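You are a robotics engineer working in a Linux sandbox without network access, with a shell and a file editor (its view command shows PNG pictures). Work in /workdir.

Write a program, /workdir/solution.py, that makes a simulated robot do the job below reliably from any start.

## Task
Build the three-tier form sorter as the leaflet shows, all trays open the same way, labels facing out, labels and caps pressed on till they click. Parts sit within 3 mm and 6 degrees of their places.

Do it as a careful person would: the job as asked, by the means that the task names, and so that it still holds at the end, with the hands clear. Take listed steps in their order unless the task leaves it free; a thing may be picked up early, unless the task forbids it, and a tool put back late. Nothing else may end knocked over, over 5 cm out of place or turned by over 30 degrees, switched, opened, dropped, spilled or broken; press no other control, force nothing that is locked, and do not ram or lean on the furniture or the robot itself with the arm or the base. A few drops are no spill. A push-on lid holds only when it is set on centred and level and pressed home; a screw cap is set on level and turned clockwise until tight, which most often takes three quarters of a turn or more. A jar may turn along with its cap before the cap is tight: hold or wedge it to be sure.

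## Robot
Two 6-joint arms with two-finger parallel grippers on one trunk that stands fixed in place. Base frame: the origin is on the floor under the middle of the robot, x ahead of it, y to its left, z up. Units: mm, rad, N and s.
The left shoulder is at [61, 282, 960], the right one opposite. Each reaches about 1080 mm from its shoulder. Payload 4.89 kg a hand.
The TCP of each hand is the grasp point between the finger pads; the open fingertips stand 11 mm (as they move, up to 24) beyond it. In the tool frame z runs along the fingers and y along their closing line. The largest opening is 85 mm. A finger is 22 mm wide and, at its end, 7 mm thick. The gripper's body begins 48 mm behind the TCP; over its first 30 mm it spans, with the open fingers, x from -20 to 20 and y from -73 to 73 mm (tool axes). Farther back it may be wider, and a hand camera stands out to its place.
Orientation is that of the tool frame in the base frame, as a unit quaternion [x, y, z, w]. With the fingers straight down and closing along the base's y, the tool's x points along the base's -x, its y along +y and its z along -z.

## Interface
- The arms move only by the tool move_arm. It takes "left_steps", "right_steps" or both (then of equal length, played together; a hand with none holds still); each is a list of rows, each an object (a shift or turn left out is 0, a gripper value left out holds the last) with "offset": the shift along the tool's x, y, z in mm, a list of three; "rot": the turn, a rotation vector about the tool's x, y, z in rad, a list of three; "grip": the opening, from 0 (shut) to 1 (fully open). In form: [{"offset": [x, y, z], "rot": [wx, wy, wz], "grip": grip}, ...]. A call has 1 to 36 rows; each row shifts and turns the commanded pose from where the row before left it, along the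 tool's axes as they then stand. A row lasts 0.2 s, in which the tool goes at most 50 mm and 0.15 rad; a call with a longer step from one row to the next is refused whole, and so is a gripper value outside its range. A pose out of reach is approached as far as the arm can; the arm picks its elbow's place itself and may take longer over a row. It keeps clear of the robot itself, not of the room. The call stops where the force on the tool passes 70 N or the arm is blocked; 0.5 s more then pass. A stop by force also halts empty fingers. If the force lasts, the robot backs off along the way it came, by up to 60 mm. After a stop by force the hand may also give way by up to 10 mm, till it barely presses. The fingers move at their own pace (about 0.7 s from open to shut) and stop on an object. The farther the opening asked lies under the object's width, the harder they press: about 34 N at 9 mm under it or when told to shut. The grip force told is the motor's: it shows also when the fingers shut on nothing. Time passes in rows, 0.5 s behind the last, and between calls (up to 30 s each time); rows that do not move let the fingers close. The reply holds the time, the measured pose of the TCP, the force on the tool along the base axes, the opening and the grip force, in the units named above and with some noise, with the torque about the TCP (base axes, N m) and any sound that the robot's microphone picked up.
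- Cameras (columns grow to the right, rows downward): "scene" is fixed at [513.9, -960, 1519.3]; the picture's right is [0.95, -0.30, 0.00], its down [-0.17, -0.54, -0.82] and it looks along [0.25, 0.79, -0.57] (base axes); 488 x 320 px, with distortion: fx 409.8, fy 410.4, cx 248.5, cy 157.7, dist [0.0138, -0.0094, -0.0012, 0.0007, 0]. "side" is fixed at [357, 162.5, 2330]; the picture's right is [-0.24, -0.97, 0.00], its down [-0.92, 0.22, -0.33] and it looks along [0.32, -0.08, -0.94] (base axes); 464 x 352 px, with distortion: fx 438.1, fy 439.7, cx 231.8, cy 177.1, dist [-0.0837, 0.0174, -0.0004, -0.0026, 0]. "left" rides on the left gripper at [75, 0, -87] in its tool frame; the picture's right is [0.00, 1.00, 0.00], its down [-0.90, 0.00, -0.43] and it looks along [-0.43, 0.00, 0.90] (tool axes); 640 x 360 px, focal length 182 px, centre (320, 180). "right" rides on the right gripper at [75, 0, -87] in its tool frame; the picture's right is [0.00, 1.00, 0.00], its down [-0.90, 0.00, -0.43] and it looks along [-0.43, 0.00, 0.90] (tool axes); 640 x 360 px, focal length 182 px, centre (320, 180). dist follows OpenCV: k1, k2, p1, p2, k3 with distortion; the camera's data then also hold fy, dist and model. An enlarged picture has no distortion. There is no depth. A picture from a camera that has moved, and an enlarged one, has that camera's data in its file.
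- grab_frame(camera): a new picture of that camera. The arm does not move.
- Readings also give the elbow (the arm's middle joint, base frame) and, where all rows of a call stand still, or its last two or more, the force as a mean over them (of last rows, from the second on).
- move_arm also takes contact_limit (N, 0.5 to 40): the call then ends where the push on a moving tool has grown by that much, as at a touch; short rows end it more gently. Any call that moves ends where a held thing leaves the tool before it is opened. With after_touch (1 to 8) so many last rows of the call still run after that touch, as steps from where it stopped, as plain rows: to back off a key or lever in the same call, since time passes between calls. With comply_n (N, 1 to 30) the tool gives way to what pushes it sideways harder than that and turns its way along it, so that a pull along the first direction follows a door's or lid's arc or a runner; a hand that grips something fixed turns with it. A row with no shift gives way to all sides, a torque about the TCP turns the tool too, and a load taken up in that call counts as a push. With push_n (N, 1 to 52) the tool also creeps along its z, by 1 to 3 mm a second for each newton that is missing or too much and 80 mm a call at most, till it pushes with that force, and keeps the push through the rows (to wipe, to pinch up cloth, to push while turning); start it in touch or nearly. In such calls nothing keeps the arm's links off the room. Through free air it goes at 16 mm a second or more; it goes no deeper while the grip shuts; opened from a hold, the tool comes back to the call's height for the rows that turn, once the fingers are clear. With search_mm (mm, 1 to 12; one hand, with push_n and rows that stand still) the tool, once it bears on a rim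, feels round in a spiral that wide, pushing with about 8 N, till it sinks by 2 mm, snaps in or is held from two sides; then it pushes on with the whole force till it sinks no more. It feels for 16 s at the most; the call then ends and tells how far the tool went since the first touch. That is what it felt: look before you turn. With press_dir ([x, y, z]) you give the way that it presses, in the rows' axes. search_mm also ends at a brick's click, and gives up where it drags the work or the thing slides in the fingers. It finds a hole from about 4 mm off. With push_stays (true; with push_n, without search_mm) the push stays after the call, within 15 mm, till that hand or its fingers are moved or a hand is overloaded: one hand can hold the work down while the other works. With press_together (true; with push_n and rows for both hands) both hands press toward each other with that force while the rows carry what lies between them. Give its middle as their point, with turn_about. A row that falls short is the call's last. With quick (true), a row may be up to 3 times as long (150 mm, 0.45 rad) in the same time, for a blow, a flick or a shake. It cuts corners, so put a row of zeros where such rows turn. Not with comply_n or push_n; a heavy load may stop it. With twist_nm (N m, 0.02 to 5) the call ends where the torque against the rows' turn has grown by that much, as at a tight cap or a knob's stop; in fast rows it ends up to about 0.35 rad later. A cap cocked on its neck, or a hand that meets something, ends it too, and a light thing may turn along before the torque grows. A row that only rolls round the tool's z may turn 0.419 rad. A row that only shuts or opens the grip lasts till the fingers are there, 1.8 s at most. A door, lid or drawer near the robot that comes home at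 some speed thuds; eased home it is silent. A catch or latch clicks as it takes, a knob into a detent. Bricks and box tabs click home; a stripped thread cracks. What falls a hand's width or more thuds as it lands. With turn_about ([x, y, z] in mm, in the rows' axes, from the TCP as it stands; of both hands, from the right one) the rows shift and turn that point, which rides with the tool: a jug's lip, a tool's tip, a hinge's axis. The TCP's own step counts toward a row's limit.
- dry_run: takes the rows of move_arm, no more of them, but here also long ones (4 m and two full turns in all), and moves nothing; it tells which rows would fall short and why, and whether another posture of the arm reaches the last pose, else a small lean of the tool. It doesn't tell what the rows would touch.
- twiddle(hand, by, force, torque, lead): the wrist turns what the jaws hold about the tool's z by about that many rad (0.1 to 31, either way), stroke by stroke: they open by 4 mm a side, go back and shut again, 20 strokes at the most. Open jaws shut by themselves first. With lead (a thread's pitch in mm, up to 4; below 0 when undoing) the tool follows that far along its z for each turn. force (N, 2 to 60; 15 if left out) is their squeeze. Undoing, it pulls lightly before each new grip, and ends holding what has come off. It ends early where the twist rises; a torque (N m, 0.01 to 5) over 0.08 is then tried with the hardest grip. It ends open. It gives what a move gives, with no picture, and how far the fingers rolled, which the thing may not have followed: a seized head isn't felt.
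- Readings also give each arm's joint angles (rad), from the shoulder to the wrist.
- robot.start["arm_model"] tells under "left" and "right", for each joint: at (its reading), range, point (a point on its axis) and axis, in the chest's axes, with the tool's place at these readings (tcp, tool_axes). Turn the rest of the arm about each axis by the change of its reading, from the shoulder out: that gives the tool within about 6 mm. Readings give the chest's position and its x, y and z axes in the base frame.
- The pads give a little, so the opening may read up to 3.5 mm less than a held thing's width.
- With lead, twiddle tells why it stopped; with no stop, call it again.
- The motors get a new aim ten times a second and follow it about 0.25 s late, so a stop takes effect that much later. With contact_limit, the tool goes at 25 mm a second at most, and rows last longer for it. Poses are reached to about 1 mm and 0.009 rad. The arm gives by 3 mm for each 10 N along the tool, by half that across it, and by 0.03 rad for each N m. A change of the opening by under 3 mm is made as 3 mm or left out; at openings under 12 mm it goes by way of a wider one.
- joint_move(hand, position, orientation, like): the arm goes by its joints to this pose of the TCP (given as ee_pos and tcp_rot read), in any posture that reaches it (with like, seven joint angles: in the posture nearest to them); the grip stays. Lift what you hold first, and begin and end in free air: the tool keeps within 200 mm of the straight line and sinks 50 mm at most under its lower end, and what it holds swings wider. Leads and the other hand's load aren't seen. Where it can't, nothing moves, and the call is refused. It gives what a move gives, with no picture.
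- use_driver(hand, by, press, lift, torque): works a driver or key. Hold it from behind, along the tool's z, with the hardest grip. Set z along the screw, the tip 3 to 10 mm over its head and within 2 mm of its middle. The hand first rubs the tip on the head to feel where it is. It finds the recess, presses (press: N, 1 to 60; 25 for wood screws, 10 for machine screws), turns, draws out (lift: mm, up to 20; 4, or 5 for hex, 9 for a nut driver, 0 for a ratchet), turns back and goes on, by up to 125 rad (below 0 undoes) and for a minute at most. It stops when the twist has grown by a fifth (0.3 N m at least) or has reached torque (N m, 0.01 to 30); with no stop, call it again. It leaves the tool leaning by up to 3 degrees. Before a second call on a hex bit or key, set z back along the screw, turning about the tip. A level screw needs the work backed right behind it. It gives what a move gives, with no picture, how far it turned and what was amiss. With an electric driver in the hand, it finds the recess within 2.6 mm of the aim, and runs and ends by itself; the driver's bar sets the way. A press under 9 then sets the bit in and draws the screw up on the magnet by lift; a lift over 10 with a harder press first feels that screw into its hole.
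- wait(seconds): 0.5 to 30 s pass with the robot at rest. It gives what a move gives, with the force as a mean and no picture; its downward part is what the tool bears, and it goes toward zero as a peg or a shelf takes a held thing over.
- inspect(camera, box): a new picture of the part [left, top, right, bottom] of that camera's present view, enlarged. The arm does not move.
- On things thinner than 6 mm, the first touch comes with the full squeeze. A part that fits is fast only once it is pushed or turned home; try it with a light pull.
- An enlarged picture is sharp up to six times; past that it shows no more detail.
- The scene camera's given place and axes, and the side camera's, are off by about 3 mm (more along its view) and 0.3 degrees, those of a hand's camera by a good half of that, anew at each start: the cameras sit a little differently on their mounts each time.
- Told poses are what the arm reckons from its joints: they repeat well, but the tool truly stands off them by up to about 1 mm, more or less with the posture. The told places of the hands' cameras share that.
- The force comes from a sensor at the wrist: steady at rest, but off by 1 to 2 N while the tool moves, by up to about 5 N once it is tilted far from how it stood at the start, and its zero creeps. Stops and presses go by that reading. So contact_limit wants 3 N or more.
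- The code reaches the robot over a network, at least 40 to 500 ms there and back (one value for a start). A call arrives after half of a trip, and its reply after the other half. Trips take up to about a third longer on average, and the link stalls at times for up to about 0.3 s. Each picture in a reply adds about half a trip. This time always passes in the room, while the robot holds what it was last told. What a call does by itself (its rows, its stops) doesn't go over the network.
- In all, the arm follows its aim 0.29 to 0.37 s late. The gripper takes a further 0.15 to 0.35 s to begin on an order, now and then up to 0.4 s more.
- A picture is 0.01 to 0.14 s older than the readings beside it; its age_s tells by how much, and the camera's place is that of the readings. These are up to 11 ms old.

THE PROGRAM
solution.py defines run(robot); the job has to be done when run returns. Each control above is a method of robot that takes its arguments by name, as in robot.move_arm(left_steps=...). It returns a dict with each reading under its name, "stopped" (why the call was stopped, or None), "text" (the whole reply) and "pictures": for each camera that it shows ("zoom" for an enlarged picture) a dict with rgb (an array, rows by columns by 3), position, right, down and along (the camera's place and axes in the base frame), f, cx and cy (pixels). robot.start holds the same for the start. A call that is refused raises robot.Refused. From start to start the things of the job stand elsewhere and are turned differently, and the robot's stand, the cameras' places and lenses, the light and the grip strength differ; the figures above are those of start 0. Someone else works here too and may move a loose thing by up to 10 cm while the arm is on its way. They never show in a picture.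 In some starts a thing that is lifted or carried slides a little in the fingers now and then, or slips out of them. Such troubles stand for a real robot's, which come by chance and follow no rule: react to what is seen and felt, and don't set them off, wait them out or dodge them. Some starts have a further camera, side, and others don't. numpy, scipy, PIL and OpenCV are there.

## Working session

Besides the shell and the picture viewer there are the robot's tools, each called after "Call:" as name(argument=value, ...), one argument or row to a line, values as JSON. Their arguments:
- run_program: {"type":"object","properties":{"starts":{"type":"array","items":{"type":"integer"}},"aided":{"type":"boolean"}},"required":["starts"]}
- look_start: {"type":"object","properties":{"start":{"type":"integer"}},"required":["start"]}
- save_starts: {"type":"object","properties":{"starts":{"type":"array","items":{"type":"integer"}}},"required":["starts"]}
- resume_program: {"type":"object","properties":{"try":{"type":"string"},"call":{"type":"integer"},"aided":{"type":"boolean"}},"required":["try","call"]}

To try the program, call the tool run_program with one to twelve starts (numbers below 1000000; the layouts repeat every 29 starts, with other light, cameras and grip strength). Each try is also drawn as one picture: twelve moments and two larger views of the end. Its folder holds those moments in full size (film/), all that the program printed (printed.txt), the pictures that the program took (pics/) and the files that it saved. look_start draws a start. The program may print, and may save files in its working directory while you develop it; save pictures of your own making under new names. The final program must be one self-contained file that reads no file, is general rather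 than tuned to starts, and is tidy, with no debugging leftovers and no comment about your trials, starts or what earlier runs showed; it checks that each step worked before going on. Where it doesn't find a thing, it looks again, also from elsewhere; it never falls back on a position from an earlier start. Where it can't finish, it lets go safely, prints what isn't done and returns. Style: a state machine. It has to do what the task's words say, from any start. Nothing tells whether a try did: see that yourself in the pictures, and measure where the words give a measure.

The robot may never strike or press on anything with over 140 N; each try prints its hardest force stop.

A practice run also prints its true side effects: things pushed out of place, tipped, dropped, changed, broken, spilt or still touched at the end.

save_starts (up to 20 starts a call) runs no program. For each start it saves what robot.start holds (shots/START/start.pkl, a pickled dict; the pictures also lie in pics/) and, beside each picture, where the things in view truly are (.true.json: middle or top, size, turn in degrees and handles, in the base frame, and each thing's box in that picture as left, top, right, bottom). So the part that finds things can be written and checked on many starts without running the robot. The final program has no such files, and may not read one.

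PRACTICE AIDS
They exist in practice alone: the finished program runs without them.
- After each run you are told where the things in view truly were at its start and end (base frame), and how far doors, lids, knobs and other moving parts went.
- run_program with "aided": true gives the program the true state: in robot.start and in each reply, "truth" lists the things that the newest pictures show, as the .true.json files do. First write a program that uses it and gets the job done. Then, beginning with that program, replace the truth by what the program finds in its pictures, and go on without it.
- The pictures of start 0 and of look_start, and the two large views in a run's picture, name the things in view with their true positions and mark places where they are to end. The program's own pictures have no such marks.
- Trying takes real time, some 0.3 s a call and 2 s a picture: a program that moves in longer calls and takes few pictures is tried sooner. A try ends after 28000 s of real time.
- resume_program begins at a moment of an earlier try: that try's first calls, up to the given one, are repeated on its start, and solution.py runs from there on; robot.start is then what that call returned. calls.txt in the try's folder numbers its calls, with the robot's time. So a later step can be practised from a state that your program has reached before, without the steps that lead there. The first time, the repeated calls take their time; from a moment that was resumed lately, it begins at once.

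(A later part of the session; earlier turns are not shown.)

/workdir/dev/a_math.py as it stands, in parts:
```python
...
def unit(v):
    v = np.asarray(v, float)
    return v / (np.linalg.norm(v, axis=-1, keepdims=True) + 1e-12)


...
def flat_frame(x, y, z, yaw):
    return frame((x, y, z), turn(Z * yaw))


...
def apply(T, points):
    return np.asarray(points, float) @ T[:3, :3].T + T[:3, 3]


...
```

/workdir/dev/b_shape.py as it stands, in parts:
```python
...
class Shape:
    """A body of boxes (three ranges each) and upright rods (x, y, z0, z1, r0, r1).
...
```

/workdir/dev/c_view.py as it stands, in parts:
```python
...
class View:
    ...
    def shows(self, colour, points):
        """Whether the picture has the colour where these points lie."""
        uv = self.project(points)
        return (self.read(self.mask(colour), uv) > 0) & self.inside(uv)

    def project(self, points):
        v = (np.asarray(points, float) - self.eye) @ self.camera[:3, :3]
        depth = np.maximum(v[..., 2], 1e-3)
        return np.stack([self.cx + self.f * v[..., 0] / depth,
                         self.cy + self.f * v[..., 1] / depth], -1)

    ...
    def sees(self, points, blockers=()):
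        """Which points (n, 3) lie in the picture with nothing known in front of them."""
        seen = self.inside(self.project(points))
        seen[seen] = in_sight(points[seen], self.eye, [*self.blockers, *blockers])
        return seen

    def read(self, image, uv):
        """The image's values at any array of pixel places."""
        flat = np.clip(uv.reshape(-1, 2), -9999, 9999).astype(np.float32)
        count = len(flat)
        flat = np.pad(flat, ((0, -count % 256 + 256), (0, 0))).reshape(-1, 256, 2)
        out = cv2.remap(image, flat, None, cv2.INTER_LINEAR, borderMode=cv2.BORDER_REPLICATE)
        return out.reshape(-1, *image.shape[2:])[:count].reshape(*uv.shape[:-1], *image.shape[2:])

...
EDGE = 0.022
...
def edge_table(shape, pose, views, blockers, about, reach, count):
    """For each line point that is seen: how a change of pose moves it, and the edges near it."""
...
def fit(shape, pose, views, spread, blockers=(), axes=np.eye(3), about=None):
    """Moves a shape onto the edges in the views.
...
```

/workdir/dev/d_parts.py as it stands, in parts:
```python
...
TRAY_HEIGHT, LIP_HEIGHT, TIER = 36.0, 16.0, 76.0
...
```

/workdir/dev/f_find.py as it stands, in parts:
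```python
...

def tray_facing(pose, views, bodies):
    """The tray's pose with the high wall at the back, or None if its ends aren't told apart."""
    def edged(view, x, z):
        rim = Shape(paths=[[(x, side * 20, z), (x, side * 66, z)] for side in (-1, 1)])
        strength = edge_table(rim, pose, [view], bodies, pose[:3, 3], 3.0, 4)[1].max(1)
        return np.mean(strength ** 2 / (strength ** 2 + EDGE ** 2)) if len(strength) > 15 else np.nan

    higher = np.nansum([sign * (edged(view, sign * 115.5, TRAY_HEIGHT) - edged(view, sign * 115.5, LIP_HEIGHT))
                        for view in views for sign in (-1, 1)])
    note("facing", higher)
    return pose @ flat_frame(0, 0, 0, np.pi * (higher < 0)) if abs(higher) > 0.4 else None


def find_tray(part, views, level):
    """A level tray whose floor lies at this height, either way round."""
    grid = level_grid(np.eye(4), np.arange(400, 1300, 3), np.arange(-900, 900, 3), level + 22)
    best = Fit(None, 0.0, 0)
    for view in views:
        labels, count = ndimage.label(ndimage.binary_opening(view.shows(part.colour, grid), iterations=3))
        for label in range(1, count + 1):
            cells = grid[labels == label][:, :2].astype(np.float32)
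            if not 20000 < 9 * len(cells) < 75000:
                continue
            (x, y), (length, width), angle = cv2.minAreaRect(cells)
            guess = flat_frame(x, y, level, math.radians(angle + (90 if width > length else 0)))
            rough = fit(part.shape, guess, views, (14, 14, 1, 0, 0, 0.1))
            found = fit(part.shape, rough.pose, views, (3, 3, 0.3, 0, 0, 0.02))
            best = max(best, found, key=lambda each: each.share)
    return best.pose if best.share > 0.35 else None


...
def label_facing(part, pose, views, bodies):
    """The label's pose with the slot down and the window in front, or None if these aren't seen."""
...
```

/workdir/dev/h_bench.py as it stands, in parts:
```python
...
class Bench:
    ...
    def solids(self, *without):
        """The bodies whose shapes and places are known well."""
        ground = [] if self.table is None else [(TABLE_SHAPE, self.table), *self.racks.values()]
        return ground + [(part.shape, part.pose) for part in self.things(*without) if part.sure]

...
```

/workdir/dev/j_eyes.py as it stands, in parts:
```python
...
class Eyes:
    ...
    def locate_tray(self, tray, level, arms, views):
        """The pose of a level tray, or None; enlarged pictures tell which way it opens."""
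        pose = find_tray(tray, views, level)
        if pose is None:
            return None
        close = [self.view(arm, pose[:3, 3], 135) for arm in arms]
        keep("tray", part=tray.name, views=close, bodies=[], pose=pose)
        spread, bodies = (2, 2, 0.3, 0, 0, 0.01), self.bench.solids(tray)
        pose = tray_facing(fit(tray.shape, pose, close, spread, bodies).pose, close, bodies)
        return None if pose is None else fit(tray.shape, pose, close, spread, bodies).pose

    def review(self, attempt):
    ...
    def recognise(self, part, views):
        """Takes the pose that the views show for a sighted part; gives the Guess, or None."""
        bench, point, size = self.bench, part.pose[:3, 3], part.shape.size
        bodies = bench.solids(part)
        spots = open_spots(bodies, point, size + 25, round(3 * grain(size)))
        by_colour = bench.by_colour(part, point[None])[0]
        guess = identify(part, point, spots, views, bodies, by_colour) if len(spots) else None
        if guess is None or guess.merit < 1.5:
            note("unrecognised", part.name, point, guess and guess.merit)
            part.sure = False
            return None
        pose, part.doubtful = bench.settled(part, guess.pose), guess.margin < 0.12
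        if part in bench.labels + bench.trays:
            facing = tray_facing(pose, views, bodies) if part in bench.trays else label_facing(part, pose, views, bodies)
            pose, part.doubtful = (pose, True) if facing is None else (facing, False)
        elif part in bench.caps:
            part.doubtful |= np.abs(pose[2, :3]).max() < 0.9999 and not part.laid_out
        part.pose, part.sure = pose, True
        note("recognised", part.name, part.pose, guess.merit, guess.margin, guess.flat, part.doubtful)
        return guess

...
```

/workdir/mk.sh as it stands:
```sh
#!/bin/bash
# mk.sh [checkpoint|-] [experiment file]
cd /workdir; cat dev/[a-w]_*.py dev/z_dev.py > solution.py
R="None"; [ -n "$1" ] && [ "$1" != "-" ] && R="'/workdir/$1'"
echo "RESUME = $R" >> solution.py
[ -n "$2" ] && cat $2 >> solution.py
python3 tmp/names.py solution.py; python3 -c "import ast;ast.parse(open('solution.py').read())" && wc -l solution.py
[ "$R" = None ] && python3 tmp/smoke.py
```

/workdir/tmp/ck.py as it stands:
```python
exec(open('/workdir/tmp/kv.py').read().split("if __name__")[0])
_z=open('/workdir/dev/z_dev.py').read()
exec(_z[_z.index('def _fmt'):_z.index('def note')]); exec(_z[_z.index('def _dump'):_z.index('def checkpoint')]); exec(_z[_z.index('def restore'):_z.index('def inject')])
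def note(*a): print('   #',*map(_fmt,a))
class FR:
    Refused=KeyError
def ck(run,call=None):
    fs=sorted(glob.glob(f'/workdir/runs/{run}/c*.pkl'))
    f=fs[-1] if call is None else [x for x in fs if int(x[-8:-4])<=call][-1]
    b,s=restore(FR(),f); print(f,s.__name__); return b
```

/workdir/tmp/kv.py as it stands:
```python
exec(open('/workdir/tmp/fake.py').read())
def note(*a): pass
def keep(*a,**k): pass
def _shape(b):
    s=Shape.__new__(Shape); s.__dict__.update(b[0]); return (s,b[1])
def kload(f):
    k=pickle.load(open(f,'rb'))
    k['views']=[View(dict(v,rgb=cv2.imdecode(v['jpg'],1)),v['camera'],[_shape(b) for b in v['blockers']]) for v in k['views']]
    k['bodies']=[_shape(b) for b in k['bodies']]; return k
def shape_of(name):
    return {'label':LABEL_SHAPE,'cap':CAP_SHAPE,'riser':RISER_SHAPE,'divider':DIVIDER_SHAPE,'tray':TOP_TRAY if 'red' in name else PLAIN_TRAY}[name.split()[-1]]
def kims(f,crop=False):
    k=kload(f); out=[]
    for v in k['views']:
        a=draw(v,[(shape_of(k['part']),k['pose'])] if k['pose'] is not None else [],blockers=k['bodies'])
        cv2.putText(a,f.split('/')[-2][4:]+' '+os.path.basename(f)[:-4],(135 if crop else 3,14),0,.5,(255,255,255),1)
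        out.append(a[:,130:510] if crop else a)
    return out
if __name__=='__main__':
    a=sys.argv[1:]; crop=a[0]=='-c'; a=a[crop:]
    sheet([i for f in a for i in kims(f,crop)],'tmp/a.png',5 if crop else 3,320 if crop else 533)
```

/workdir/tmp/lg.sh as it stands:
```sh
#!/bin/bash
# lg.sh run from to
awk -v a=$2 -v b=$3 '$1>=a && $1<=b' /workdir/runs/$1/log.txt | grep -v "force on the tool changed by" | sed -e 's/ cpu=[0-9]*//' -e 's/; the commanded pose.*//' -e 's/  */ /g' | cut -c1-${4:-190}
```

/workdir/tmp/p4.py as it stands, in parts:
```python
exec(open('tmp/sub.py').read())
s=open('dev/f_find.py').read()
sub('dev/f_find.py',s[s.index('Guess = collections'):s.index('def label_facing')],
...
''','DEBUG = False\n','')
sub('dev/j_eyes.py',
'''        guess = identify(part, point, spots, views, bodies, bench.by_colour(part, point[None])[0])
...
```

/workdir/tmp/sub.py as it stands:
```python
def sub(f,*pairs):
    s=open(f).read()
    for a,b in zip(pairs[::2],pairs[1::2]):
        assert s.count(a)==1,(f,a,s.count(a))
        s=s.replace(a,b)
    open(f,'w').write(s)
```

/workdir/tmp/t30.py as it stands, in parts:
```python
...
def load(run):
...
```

```bash
cd /workdir && cat > tmp/t43.py <<'E'
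# tray facing: both ways on close views
exec(open('/workdir/tmp/ck.py').read())
N=[]
def note(*a): N.append(a)
for d in sorted(glob.glob('runs/02[2579]_start*')+glob.glob('runs/031_start*')+glob.glob('runs/030_start71'))[int(sys.argv[1])::2]:
    o=[]
    for f in sorted(glob.glob(d+'/k*_tray.pkl'))[:3]:
        k=kload(f); sh=shape_of(k['part']); P=k['pose']
        if P[0,0]<0: P=P@flat_frame(0,0,0,np.pi)
        r=[]
        for yaw in (0,np.pi):
            g=P@flat_frame(0,0,0,yaw)
            F=fit(sh,g,k['views'],(16,3,.3,0,0,.02),axes=g[:3,:3]); F=fit(sh,F.pose,k['views'],(2,2,.3,0,0,.01))
            tray_facing(F.pose,k['views'],[]); r.append(f"{F.share:.2f}({N[-1][1]:+.1f})")
        o.append(' '.join(r))
    print(d[5:],' | '.join(o),flush=True)
E
(python3 tmp/t43.py 0 > tmp/o0.txt & python3 tmp/t43.py 1 > tmp/o1.txt; wait); sort tmp/o0.txt tmp/o1.txt
```

```text
022_start13 
022_start14 
022_start16 
022_start17 
022_start19 
022_start20 
022_start22 
022_start24 
022_start25 
022_start26 
022_start27 
022_start28 
025_start25 0.54(+2.0) 0.53(-2.0) | 0.58(+2.0) 0.55(-2.1) | 0.52(+1.8) 0.48(-1.8)
025_start28 0.74(+2.5) 0.65(-2.5) | 0.64(+2.2) 0.58(-2.3) | 0.71(+2.2) 0.58(-2.2)
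025_start30 0.63(+2.4) 0.56(-2.5) | 0.59(+2.1) 0.50(-2.1) | 0.61(+2.2) 0.50(-2.2)
025_start32 0.80(+2.2) 0.68(-2.3) | 0.78(+2.3) 0.67(-2.3) | 0.72(+2.2) 0.63(-2.2)
025_start35 0.66(+1.9) 0.60(-1.9) | 0.64(+1.9) 0.58(-1.9) | 0.56(+1.4) 0.50(-1.4)
025_start45 0.71(+2.5) 0.61(-2.5) | 0.67(+2.4) 0.60(-2.4) | 0.68(+2.0) 0.58(-2.1)
025_start49 0.80(+1.9) 0.74(-1.9) | 0.80(+1.5) 0.73(-1.5) | 0.70(+1.4) 0.61(-1.4)
025_start52 0.65(+2.1) 0.58(-2.1) | 0.57(-1.6) 0.63(+1.6) | 0.65(+1.6) 0.58(-1.6)
025_start58 0.55(+1.9) 0.51(-1.9) | 0.59(+2.0) 0.54(-2.0) | 0.51(+1.4) 0.46(-1.4)
025_start60 0.86(+1.8) 0.78(-1.8) | 0.78(+2.0) 0.54(-0.4) | 0.75(+1.6) 0.66(-1.6)
025_start67 0.58(+1.8) 0.56(-1.8) | 0.68(+1.7) 0.64(-1.7) | 0.57(+1.4) 0.56(-1.3)
025_start73 0.59(-1.3) 0.67(+1.3) | 0.47(-2.1) 0.62(+2.2) | 0.69(+2.0) 0.56(-2.0)
027_start33 0.79(+2.2) 0.68(-2.2) | 0.77(+1.8) 0.70(-1.8) | 0.71(+1.8) 0.63(-1.8)
027_start36 0.74(+2.5) 0.50(-0.6) | 0.66(+2.3) 0.59(-2.3) | 0.65(+2.0) 0.55(-2.0)
027_start37 0.77(+1.6) 0.70(-1.6) | 0.76(+1.4) 0.71(-1.4) | 0.64(+0.8) 0.62(-0.8)
027_start39 0.61(+2.1) 0.56(-2.1) | 0.69(+2.0) 0.63(-2.0) | 0.56(+1.8) 0.50(-1.8)
027_start41 0.71(+2.2) 0.64(-2.2) | 0.68(+2.1) 0.61(-2.2) | 0.62(+1.8) 0.42(-0.5)
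027_start42 0.64(+2.1) 0.52(-0.2) | 0.59(+1.4) 0.49(-1.4) | 0.73(+2.2) 0.62(-2.2)
027_start43 0.70(+1.2) 0.68(-1.2) | 0.66(+1.2) 0.63(-1.2) | 0.69(+1.1) 0.63(-1.1)
027_start45 0.76(+2.5) 0.65(-2.5) | 0.74(+2.4) 0.64(-2.4) | 0.71(+2.1) 0.56(-2.1)
027_start46 0.55(+1.4) 0.47(-1.4) | 0.65(+1.8) 0.51(-0.9) | 0.56(+1.5) 0.50(-1.5)
027_start47 0.64(+2.2) 0.57(-2.2) | 0.58(+2.1) 0.57(-2.3) | 0.60(+1.8) 0.50(-1.8)
027_start52 0.71(+2.1) 0.63(-2.1) | 0.57(-1.6) 0.63(+1.6) | 0.67(+1.6) 0.59(-1.7)
027_start67 0.61(+1.8) 0.57(-1.7) | 0.68(+1.7) 0.64(-1.7) | 0.56(+1.4) 0.55(-1.4)
029_start36 0.74(+2.4) 0.49(-0.5) | 0.67(+2.3) 0.60(-2.3) | 0.66(+2.0) 0.55(-2.0)
029_start43 0.65(+1.2) 0.65(-1.2) | 0.65(+1.2) 0.62(-1.2) | 0.62(+1.1) 0.57(-1.1)
029_start47 0.66(+2.2) 0.58(-2.2) | 0.62(+2.1) 0.55(-2.2) | 0.63(+1.8) 0.53(-1.8)
029_start48 0.59(+1.5) 0.55(-1.5) | 0.60(+1.5) 0.54(-1.5) | 0.61(+1.4) 0.52(-1.4)
029_start50 0.82(+2.0) 0.73(-2.0) | 0.85(+2.1) 0.74(-2.1) | 0.75(+1.9) 0.64(-1.9)
029_start51 0.76(+2.2) 0.69(-2.2) | 0.75(+1.9) 0.68(-1.8) | 0.76(+1.9) 0.68(-1.9)
029_start53 0.72(+2.0) 0.65(-2.0) | 0.68(+2.1) 0.62(-2.1) | 0.68(+1.8) 0.59(-1.8)
029_start54 0.65(+2.2) 0.58(-2.2) | 0.71(+2.1) 0.63(-2.1) | 0.61(+2.0) 0.53(-2.0)
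029_start55 0.72(+2.2) 0.65(-2.2) | 0.73(+2.0) 0.67(-2.0) | 0.68(+1.8) 0.60(-1.8)
029_start56 0.74(+1.8) 0.68(-1.8) | 0.74(+1.8) 0.67(-1.8) | 0.71(+1.5) 0.65(-1.5)
029_start57 0.77(+1.9) 0.66(-1.9) | 0.67(+1.7) 0.63(-1.8) | 0.76(+1.8) 0.65(-1.8)
029_start59 0.77(+2.5) 0.64(-2.5) | 0.67(+2.3) 0.59(-2.3) | 0.71(+2.3) 0.59(-2.4)
030_start71 0.74(+1.7) 0.57(-0.4) | 0.78(+2.1) 0.72(-2.1) | 0.74(+2.0) 0.69(-2.0)
031_start61 0.73(+2.1) 0.62(-2.1) | 0.71(+2.1) 0.65(-2.1) | 0.64(+1.9) 0.57(-1.9)
031_start62 0.70(+2.4) 0.61(-2.4) | 0.72(+2.1) 0.65(-2.1) | 0.63(+2.0) 0.57(-2.1)
031_start63 0.76(+1.5) 0.71(-1.5) | 0.76(+1.6) 0.70(-1.6) | 0.70(+1.4) 0.65(-1.4)
031_start64 0.57(+1.9) 0.53(-1.9) | 0.63(+2.2) 0.57(-2.2) | 0.54(+1.6) 0.44(-1.5)
031_start65 0.82(+1.9) 0.72(-1.9) | 0.70(+1.9) 0.65(-1.9) | 0.67(+1.6) 0.58(-1.6)
031_start66 0.85(+2.0) 0.75(-2.0) | 0.81(+1.8) 0.75(-1.8) | 0.74(+1.3) 0.67(-1.3)
031_start68 0.60(+1.8) 0.55(-1.9) | 0.60(+2.0) 0.54(-2.0) | 0.60(+1.7) 0.48(-1.7)
031_start69 0.78(+1.9) 0.70(-1.9) | 0.72(+1.1) 0.66(-1.1) | 0.77(+1.5) 0.67(-1.5)
031_start70 0.56(+1.7) 0.53(-1.8) | 0.52(+1.7) 0.50(-1.7) | 0.58(+1.4) 0.46(-0.3)
031_start71 0.75(+1.7) 0.56(-0.4) | 0.69(+1.7) 0.64(-1.7) | 0.76(+1.7) 0.66(-1.7)
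031_start72 0.70(+1.9) 0.63(-1.9) | 0.75(+1.7) 0.65(-1.7) | 0.59(+1.4) 0.52(-1.4)
031_start74 0.68(+2.2) 0.61(-2.2) | 0.65(+2.1) 0.61(-2.0) | 0.61(+1.7) 0.54(-1.6)
```

```bash
cd /workdir && python3 - <<'E'
exec(open('tmp/sub.py').read())
s=open('dev/f_find.py').read()
a=s.index('def tray_facing'); b=s.index('def find_tray')
s=s[:a]+'''def back_wall_merit(pose, views, bodies):
    """How well the views show a tray's high wall at the back of this pose and its low lip in front."""
    def edged(view, x, z):
        rim = Shape(paths=[[(x, side * 20, z), (x, side * 66, z)] for side in (-1, 1)])
        strength = edge_table(rim, pose, [view], bodies, pose[:3, 3], 3.0, 4)[1].max(1)
        return np.mean(strength ** 2 / (strength ** 2 + EDGE ** 2)) if len(strength) > 15 else np.nan

    return np.nansum([sign * (edged(view, sign * 115.5, TRAY_HEIGHT) - edged(view, sign * 115.5, LIP_HEIGHT))
                      for view in views for sign in (-1, 1)])


def tray_facing(part, pose, views, bodies):
    """The tray's pose with the high wall at the back, or None if its ends aren't told apart."""
    best, facing = 0.6, None
    for guess in pose, pose @ flat_frame(0, 0, 0, np.pi):
        for spread in (16, 3, 0.3, 0, 0, 0.02), (2, 2, 0.3, 0, 0, 0.01):
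            guess = fit(part.shape, guess, views, spread, bodies, pose[:3, :3]).pose
        merit = back_wall_merit(guess, views, bodies)
        note("facing", merit)
        if merit > best:
            best, facing = merit, guess
    return facing


'''+s[b:]
open('dev/f_find.py','w').write(s)
sub('dev/j_eyes.py','''        spread, bodies = (2, 2, 0.3, 0, 0, 0.01), self.bench.solids(tray)
        pose = tray_facing(fit(tray.shape, pose, close, spread, bodies).pose, close, bodies)
        return None if pose is None else fit(tray.shape, pose, close, spread, bodies).pose
''','''        return tray_facing(tray, pose, close, self.bench.solids(tray))
''','''            facing = tray_facing(pose, views, bodies) if part in bench.trays else label_facing(part, pose, views, bodies)
''','''            facing = (tray_facing if part in bench.trays else label_facing)(part, pose, views, bodies)
''')
E
./mk.sh -; grep -n "green label" runs/031_start74/log.txt | cut -c1-220
```

```text
UNDEFINED run experiment
2692 solution.py
smoke ok
21:  30 sighting green label 5 [723.0 401.7 754.7]
303: 323 at home green label [0.0 0.0 0.0] 0.00 0
304: 323 recognised green label <722.9 398.4 753.8 x[-0. -0.  1.] z[0.93 0.37 0.  ]> 2.88 0.71 True False
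306: 323 plan green label 2.64 15.22 inf 1.82
307: 323 move green label left 2.64 19.60 False <719.5 406.8 778.6 x[-0.36  0.91  0.2 ] z[-0.07  0.18 -0.98]> <650.8 59.4 745.8 x[ 0. -0.  1.] z[-1.    0.07  0.  ]>
309: 325 refit green label [-0.3 0.3 0.3] [-0.001 -0.001 -0.0] 0.92 81 1.00
312: 331 in hand green label [0.1 0.5 -1.4] [-0.001 -0.014 0.002] 0.71 0.93 59
316: 335 plan green label 3.90 6.89 inf 2.33
317: 335 move green label right 3.90 57.60 False <637.1 60.4 764.5 x[ 0.55 -0.04  0.83] z[ 0.83 -0.06 -0.56]> <746.4 -273.5 757.8 x[ 0.43 -0.9   0.  ] z[0. 0. 1.]>
319: 338 refit green label [-1.0 0.5 0.2] [0.0 0.003 -0.002] 0.72 97 1.00
322: 344 in hand green label [0.1 -0.2 -0.5] [-0.002 -0.003 0.004] 0.92 0.92 97
327: 354 at home green label [0.0 0.0 0.0] 0.00 0
328: 354 recognised green label <746.4 -274.0 762.3 x[ 0.43 -0.9  -0.01] z[ 0.   -0.01  1.  ]> 1.90 0.59 False True
329: 356 at home green label [0.0 0.0 0.0] 0.00 0
330: 356 recognised green label <746.3 -274.1 762.3 x[-0.43  0.9   0.01] z[ 0.   -0.01  1.  ]> 1.84 1.55 False True
331: 358 at home green label [0.0 0.0 0.0] 0.00 0
332: 358 recognised green label <746.4 -274.1 762.3 x[-0.43  0.9   0.02] z[ 0.   -0.02  1.  ]> 1.92 1.60 False False
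335: 358 plan green label 0.97 0.43 1.40 0.85
336: 358 move green label right 0.97 11.60 True <759.1 -268.4 780.9 x[-0.9  -0.43 -0.01] z[-0.    0.02 -1.  ]> <737.2 -58.4 842.0 x[ 1.   -0.08  0.  ] z[0. 0. 1.]>
338: 360 refit green label [0.3 -0.2 0.3] [0.0 -0.002 0.007] 0.79 78 1.00
341: 366 in hand green label [0.025 -0.154 -0.135] [0.001 0.005 0.002] 0.84 0.84 72
344: 369 in hand green label [0.0 -0.2 -0.2] [-0.0 0.007 0.001] 0.84 0.84 73
349: 374 refit green label [0.6 0.4 2.1] [0.022 -0.035 -0.003] 0.85 110 1.00
```

```bash
cd /workdir && tmp/lg.sh 031_start74 335 376 170; python3 tmp/kv.py -c runs/031_start74/k0358_examine.pkl runs/031_start74/k0323_examine.pkl runs/031_start74/k0374_refit.pkl runs/031_start74/k0344_hand.pkl
```

```text
 335 == choose t=840
 335 plan green label 3.90 6.89 inf 2.33
 335 move green label right 3.90 57.60 False <637.1 60.4 764.5 x[ 0.55 -0.04 0.83] z[ 0.83 -0.06 -0.56]> <746.4 -273.5 757.8 x[ 0.43 -0.9 0. ] z[0. 0. 1.]>
 335 == fetch t=840
 338 refit green label [-1.0 0.5 0.2] [0.0 0.003 -0.002] 0.72 97 1.00
 341 gripped False [-0.0 0.4 0.1] [-0.001 0.0 0.0] 58.10 [-0.1 -0.1 1.0]
 342 == carry t=865
 344 in hand green label [0.1 -0.2 -0.5] [-0.002 -0.003 0.004] 0.92 0.92 97
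 344 == set_down t=870
 346 laid True [0.0 -0.6 4.8] [-0.003 0.001 -0.004] [1.5 -0.3 2.1]
 348 == choose t=877
 348 == examine t=877
 354 at home green label [0.0 0.0 0.0] 0.00 0
 354 recognised green label <746.4 -274.0 762.3 x[ 0.43 -0.9 -0.01] z[ 0. -0.01 1. ]> 1.90 0.59 False True
 356 at home green label [0.0 0.0 0.0] 0.00 0
 356 recognised green label <746.3 -274.1 762.3 x[-0.43 0.9 0.01] z[ 0. -0.01 1. ]> 1.84 1.55 False True
 358 at home green label [0.0 0.0 0.0] 0.00 0
 358 recognised green label <746.4 -274.1 762.3 x[-0.43 0.9 0.02] z[ 0. -0.02 1. ]> 1.92 1.60 False False
 358 sighting cap 1 [776.3 -154.3 757.9]
 358 == choose t=892
 358 plan green label 0.97 0.43 1.40 0.85
 358 move green label right 0.97 11.60 True <759.1 -268.4 780.9 x[-0.9 -0.43 -0.01] z[-0. 0.02 -1. ]> <737.2 -58.4 842.0 x[ 1. -0.08 0. ] z[0. 0. 1.]>
 358 == fetch t=892
 360 refit green label [0.3 -0.2 0.3] [0.0 -0.002 0.007] 0.79 78 1.00
 363 gripped False [0.4 1.1 0.1] [-0.003 -0.001 -0.004] 11.90 [0.3 0.1 1.0]
 364 == carry t=903
 366 in hand green label [0.025 -0.154 -0.135] [0.001 0.005 0.002] 0.84 0.84 72
 366 == line_up t=908
 369 refit green tray [0.0 0.3 0.5] [-0.002 -0.0 0.001] 0.82 360 1.00
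 369 in hand green label [0.0 -0.2 -0.2] [-0.0 0.007 0.001] 0.84 0.84 73
 369 == insert t=910
 370 over [-0.5 -0.5 12.6] [-0.003 0.004 -0.003] [0.6 0.2 0.8]
 371 down True [0.4 -0.1 1.5] [-0.0 -0.002 -0.0] [0.1 -0.9 2.0]
 373 == check t=916
 374 refit green label [0.6 0.4 2.1] [0.022 -0.035 -0.003] 0.85 110 1.00
 374 == press t=916
```

View /workdir/tmp/a.png

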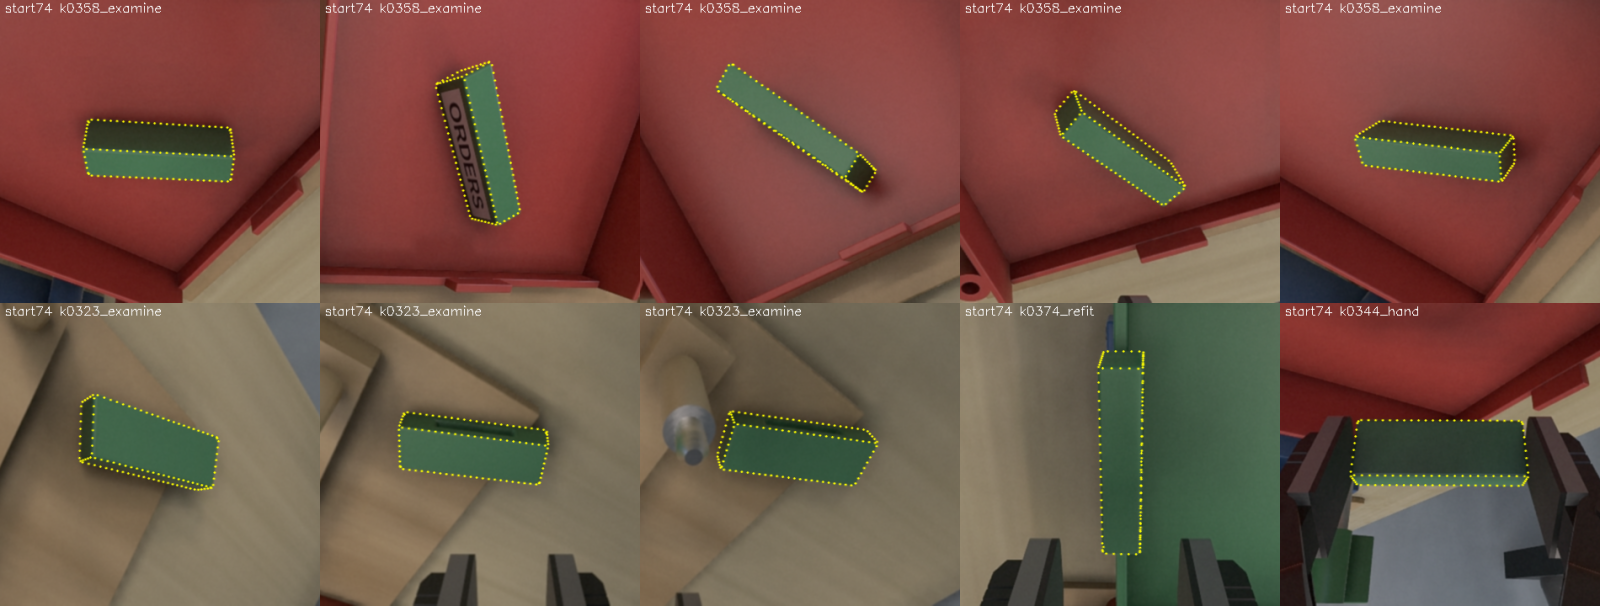

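```bash
cd /workdir && grep -n "red tray\|facing\|INJ\|SETB" runs/031_start74/log.txt | cut -c1-170 | head -70
```

```text
4:  10 facing -2.20
5:  12 facing -2.05
6:  14 facing 0.52
41:  44 INJECTED blue label [1032.1 220.0 877.7]
42:  44 SETBACK injected drop 
46:  50 refit red tray [-1.1 1.1 -0.2] [-0.0 0.0 0.004] 0.56 1125 1.00
64:  70 SETBACK the blue label was not gripped as meant 
68:  74 refit red tray [-0.5 0.9 -0.1] [0.0 0.0 -0.001] 0.58 1175 1.00
83:  90 INJECTED blue label [685.9 230.3 882.5]
84:  90 SETBACK injected drop 
88:  96 refit red tray [0.5 -0.8 -0.0] [-0.0 0.0 0.003] 0.55 1133 1.00
89:  98 facing 0.13
187: 205 INJECTED riser [755.5 -152.0 850.0]
188: 205 SETBACK injected drop 
423: 443 SETBACK the left arm fell short: stopped in row 32 (left hand): the held thing left the tool; the commanded pose is now the measured one 
445: 468 SETBACK the riser was not gripped as meant 
469: 488 INJECTED riser [783.6 244.7 856.6]
470: 488 SETBACK injected drop 
506: 523 SETBACK the right arm finds no free way 
517: 528 SETBACK the right arm finds no free way 
528: 533 SETBACK the right arm finds no free way 
539: 538 SETBACK the right arm finds no free way 
597: 591 SETBACK the riser was not gripped as meant 
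639: 624 SETBACK no way is found to take the front left riser on the green tray 
666: 643 SETBACK no way is found to take the front left riser on the green tray 
693: 662 SETBACK no way is found to take the front left riser on the green tray 
720: 682 SETBACK no way is found to take the front left riser on the green tray 
746: 701 SETBACK no way is found to take the front left riser on the green tray 
773: 720 SETBACK no way is found to take the front left riser on the green tray 
800: 739 SETBACK no way is found to take the front left riser on the green tray 
827: 758 SETBACK no way is found to take the front left riser on the green tray 
854: 776 SETBACK no way is found to take the front left riser on the green tray 
881: 794 SETBACK no way is found to take the front left riser on the green tray 
908: 812 SETBACK no way is found to take the front left riser on the green tray 
935: 831 SETBACK no way is found to take the front left riser on the green tray 
```

```bash
cd /workdir && tmp/lg.sh 031_start74 88 110 170; python3 tmp/kv.py runs/031_start74/k0096_refit.pkl runs/031_start74/k0098_tray.pkl runs/031_start74/k0014_tray.pkl
```

```text
 89 reply {'heard': 'thud'}
 90 INJECTED blue label [685.9 230.3 882.5]
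 90 SETBACK injected drop 
 90 == recover t=195
 96 refit blue tray [-0.3 0.7 -0.1] [-0.0 0.0 0.0] 0.63 1019 1.00
 96 refit green tray [0.5 1.1 -0.1] [0.0 0.0 -0.002] 0.70 1184 1.00
 96 refit red tray [0.5 -0.8 -0.0] [-0.0 0.0 0.003] 0.55 1133 1.00
 98 facing 0.13
 98 shoved [0.7 0.3 0.0] 0.70 0.70 437
 98 shoved [22.9 55.6 0.0] 0.38 0.76 687
 98 == choose t=206
 98 == search t=206
 103 at home blue label [2.0 0.3 0.5] 0.50 116
 109 at home blue label [0.0 0.0 0.0] 0.00 0
 109 recognised blue label <786.0 179.5 756.8 x[ 0. -0. 1.] z[ 0.41 -0.91 -0. ]> 2.78 0.78 True False
 109 sighting cap 1 [761.7 49.7 760.3]
 109 == choose t=224
 109 plan blue label 2.04 10.21 inf 1.72
 109 move blue label left 2.04 57.60 False <786.0 179.5 775.9 x[ 0.41 -0.91 -0. ] z[-0. 0. -1.]> <650.8 59.4 745.8 x[ 0. -0. 1.] z[-1. 0.07 0. ]>
 109 == fetch t=224
```

View /workdir/tmp/a.png

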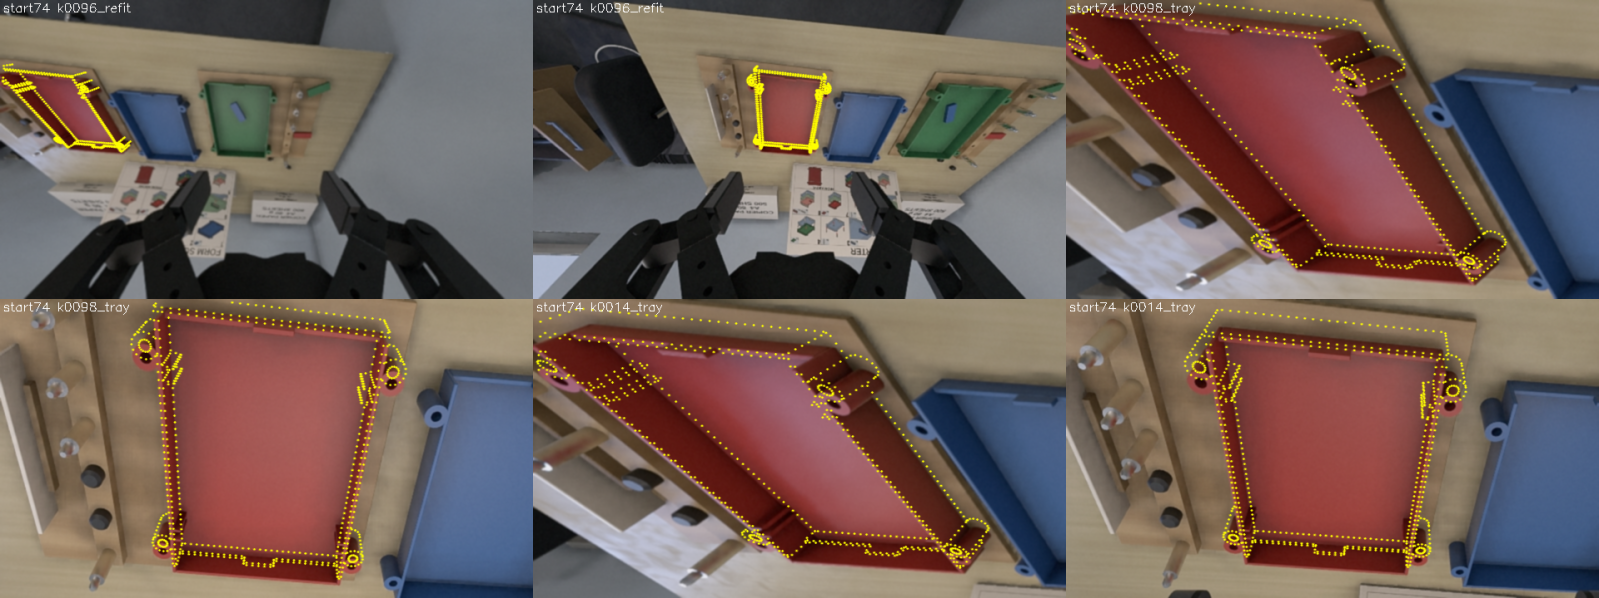

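```bash
cd /workdir && sed -n 1,120p dev/c_view.py; cat > tmp/t44.py <<'E'
# label faces: colour share and lettering contrast
exec(open('/workdir/tmp/ck.py').read())
R=[]
for f in sorted(glob.glob('runs/02[2579]_start*/k*_examine.pkl')+glob.glob('runs/03*_start*/k*_examine.pkl'))[int(sys.argv[1])::2]:
    k=pickle.load(open(f,'rb'))
    if 'label' not in k['part'] or k['pose'] is None or np.allclose(k['pose'][:3,:3],np.eye(3)): continue
    k=kload(f); pose=k['pose']; col=k['part'].split()[0]
    for sign in (-1,1):
        grid=apply(pose,np.array([[(5.75*sign,y,z) for y in np.arange(-28,28.1,.5)] for z in np.arange(-9,9.1,.5)]))
        pane=grid[10:27,16:97]
        for i,v in enumerate(k['views']):
            fr=unit(v.eye-pose[:3,3])@pose[:3,:3]@(sign*X)
            if fr>.28 and v.sees(pane[::4,::8].reshape(-1,3),k['bodies']).mean()>.9:
                R.append((f,i,sign,fr,v.shows(col,pane).mean(),v.read(v.tone,v.project(grid)).astype(np.float16)))
pickle.dump(R,open(f'tmp/faces{sys.argv[1]}.pkl','wb')); print(len(R))
E
(python3 tmp/t44.py 0 & python3 tmp/t44.py 1; wait)
```

```text
# ---------------------------------------------------------------- pictures

def told_camera(picture):
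    axes = np.column_stack([picture["right"], picture["down"], picture["along"]])
    u, _, vt = np.linalg.svd(axes)
    return frame(picture["position"], u @ vt)


def in_sight(points, eye, bodies):
    """Which points (n, 3) have none of the bodies (shape, pose) between them and the eye."""
    free = np.ones(len(points), bool)
    way = points - eye
    length = np.einsum("ij,ij->i", way, way) + 1e-9
    for shape, pose in bodies:
        middle = apply(pose, shape.middle) - eye
        miss = middle - way * np.clip(way @ middle / length, 0, 1)[:, None]
        near = free & (np.einsum("ij,ij->i", miss, miss) < shape.size ** 2)
        if near.any():
            back = inverse(pose)
            free[near] = ~shape.hides(apply(back, points[near]), apply(back, eye), 0.05)
    return free


class View:
    """A picture, the camera that took it, and the bodies (shape, pose) that may block it."""

    def __init__(self, picture, camera, blockers=()):
        rgb = np.asarray(picture["rgb"])[..., :3].astype(np.float32)
        self.height, self.width = rgb.shape[:2]
        self.f, self.cx, self.cy = picture["f"], picture["cx"] - 0.5, picture["cy"] - 0.5
        self.move(camera)
        self.blockers = list(blockers)
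        self.tone = np.log(cv2.GaussianBlur(rgb, (0, 0), 0.8) + 14.0)
        self.light, self.warmth = self._wood()
        self.masks = {}

    def move(self, camera):
        self.camera, self.eye = camera, camera[:3, 3]

    def _wood(self):
        """The brightness and the warmth (red over blue) of the bare wood."""
        r, g, b = self.tone[::4, ::4].reshape(-1, 3).T
        wood = (r - b > 0.18) & (r - g > -0.12) & (r - g < 0.35) & (g - b > 0.12) & (g > 4.0)
        if wood.mean() < 0.01:
            return float(np.percentile(g, 75)), 0.45
        return float(np.median(g[wood])), float(np.median((r - b)[wood]))

    def mask(self, colour):
        """The pixels that have a colour, as ones among zeros."""
        if colour not in self.masks:
            r, g, b = cv2.split(self.tone)
            plain = (r - b < 0.45 * self.warmth) & (b - r < 0.38) & (np.abs(2 * g - r - b) < 0.24)
            brightest = np.maximum(np.maximum(r, g), b)
            self.masks[colour] = {
                "red": lambda: (r - g > 0.4) & (r - g > 1.6 * (g - b)),
                "green": lambda: (g - r > 0.13) & (g - b > 0.08),
                "blue": lambda: (b - r > 0.25) & (b - g > 0.08),
                "black": lambda: (plain & (g < self.light - 0.3)
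                                  | (brightest < self.light - 0.95) & (g - r < 0.15) & (r - g < 0.3)),
                "pale": lambda: plain & (g >= self.light - 0.3),
                "wood": lambda: ((r - b > 0.6 * self.warmth) & (r - g < 0.4) & (g - r < 0.15)
                                 & (g > self.light - 0.8)),
            }[colour]().astype(np.uint8)
        return self.masks[colour]

    def shows(self, colour, points):
        """Whether the picture has the colour where these points lie."""
        uv = self.project(points)
        return (self.read(self.mask(colour), uv) > 0) & self.inside(uv)

    def project(self, points):
        v = (np.asarray(points, float) - self.eye) @ self.camera[:3, :3]
        depth = np.maximum(v[..., 2], 1e-3)
        return np.stack([self.cx + self.f * v[..., 0] / depth,
                         self.cy + self.f * v[..., 1] / depth], -1)

    def rays(self, uv):
        uv = np.asarray(uv, float)
        v = np.stack([(uv[..., 0] - self.cx) / self.f, (uv[..., 1] - self.cy) / self.f,
                      np.ones(uv.shape[:-1])], -1)
        return unit(v @ self.camera[:3, :3].T)

    def on_level(self, uv, z):
        d = self.rays(uv)
        return self.eye + d * ((z - self.eye[2]) / np.minimum(d[..., 2:], -1e-3))

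    def scale(self, point):
        """Pixels to the millimetre at this point."""
        return self.f / max((np.asarray(point) - self.eye) @ self.camera[:3, 2], 30.0)

    def inside(self, uv, border=3):
        return ((uv[..., 0] >= border) & (uv[..., 0] < self.width - border)
                & (uv[..., 1] >= border) & (uv[..., 1] < self.height - border))

    def sees(self, points, blockers=()):
        """Which points (n, 3) lie in the picture with nothing known in front of them."""
        seen = self.inside(self.project(points))
        seen[seen] = in_sight(points[seen], self.eye, [*self.blockers, *blockers])
        return seen

    def read(self, image, uv):
        """The image's values at any array of pixel places."""
        flat = np.clip(uv.reshape(-1, 2), -9999, 9999).astype(np.float32)
        count = len(flat)
        flat = np.pad(flat, ((0, -count % 256 + 256), (0, 0))).reshape(-1, 256, 2)
        out = cv2.remap(image, flat, None, cv2.INTER_LINEAR, borderMode=cv2.BORDER_REPLICATE)
        return out.reshape(-1, *image.shape[2:])[:count].reshape(*uv.shape[:-1], *image.shape[2:])

    def steps(self, uv, normal, count, spacing):
        """How strongly the colour changes across each point, from -count to count steps."""
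        along = spacing * np.arange(-count - 1, count + 2)
        tangent = normal[:, None, ::-1] * (1, -1)
        line = uv[:, None] + along[:, None] * normal[:, None]
        profile = sum(self.read(self.tone, line + k * tangent) for k in (-2, -1, 0, 1, 2)) / 5
        change = (profile[:, 2:] - profile[:, :-2]) / 2
        light = change.mean(2, keepdims=True)
        return np.sqrt(light[..., 0] ** 2 + 2.5 * ((change - light) ** 2).sum(2))

356
384
```

```bash
cd /workdir && cat > tmp/t45.py <<'E'
import pickle,numpy as np,cv2
from scipy import ndimage
R=sum([pickle.load(open(f'tmp/faces{i}.pkl','rb')) for i in (0,1)],[])
def tex(t):
    t=t.astype(np.float32).mean(2)[12:25,26:87]   # z +-3, y +-15
    return np.abs(ndimage.gaussian_filter(t,(2,.8))-ndimage.gaussian_filter(t,(2,4))).mean()
S=np.array([tex(r[5]) for r in R]); C=np.array([r[4] for r in R])
print(np.histogram(S,[0,.002,.003,.004,.006,.008,.012,.016,.024,.032,.05,.1,1]))
o=np.argsort(S); sel=[i for i in o if .004<S[i]<.035 or (S[i]<=.004 and C[i]<.55) or (S[i]>.035 and C[i]>.55)]
print(len(sel))
ims=[]
for i in sel[:96]:
    a=np.clip(np.exp(R[i][5].astype(np.float32))-14,0,255).astype(np.uint8)[::-1,:,::-1]; a=cv2.resize(a,(198,66)); a=np.vstack([a,np.zeros((16,198,3),np.uint8)])
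    cv2.putText(a,f"{S[i]:.3f} c{C[i]:.1f} f{R[i][3]:.1f} {R[i][2]}",(2,78),0,.42,(255,255,255),1); ims.append(a)
ims+=[ims[0]*0]*(-len(ims)%8)
cv2.imwrite('tmp/a.png',np.vstack([np.hstack(ims[i:i+8]) for i in range(0,len(ims),8)]))
E
python3 tmp/t45.py
```

```text
(array([181, 226, 115,  98,   7,   3,   3,   3,   0,   0,  12,  92]), array([0.   , 0.002, 0.003, 0.004, 0.006, 0.008, 0.012, 0.016, 0.024,
       0.032, 0.05 , 0.1  , 1.   ]))
117
```

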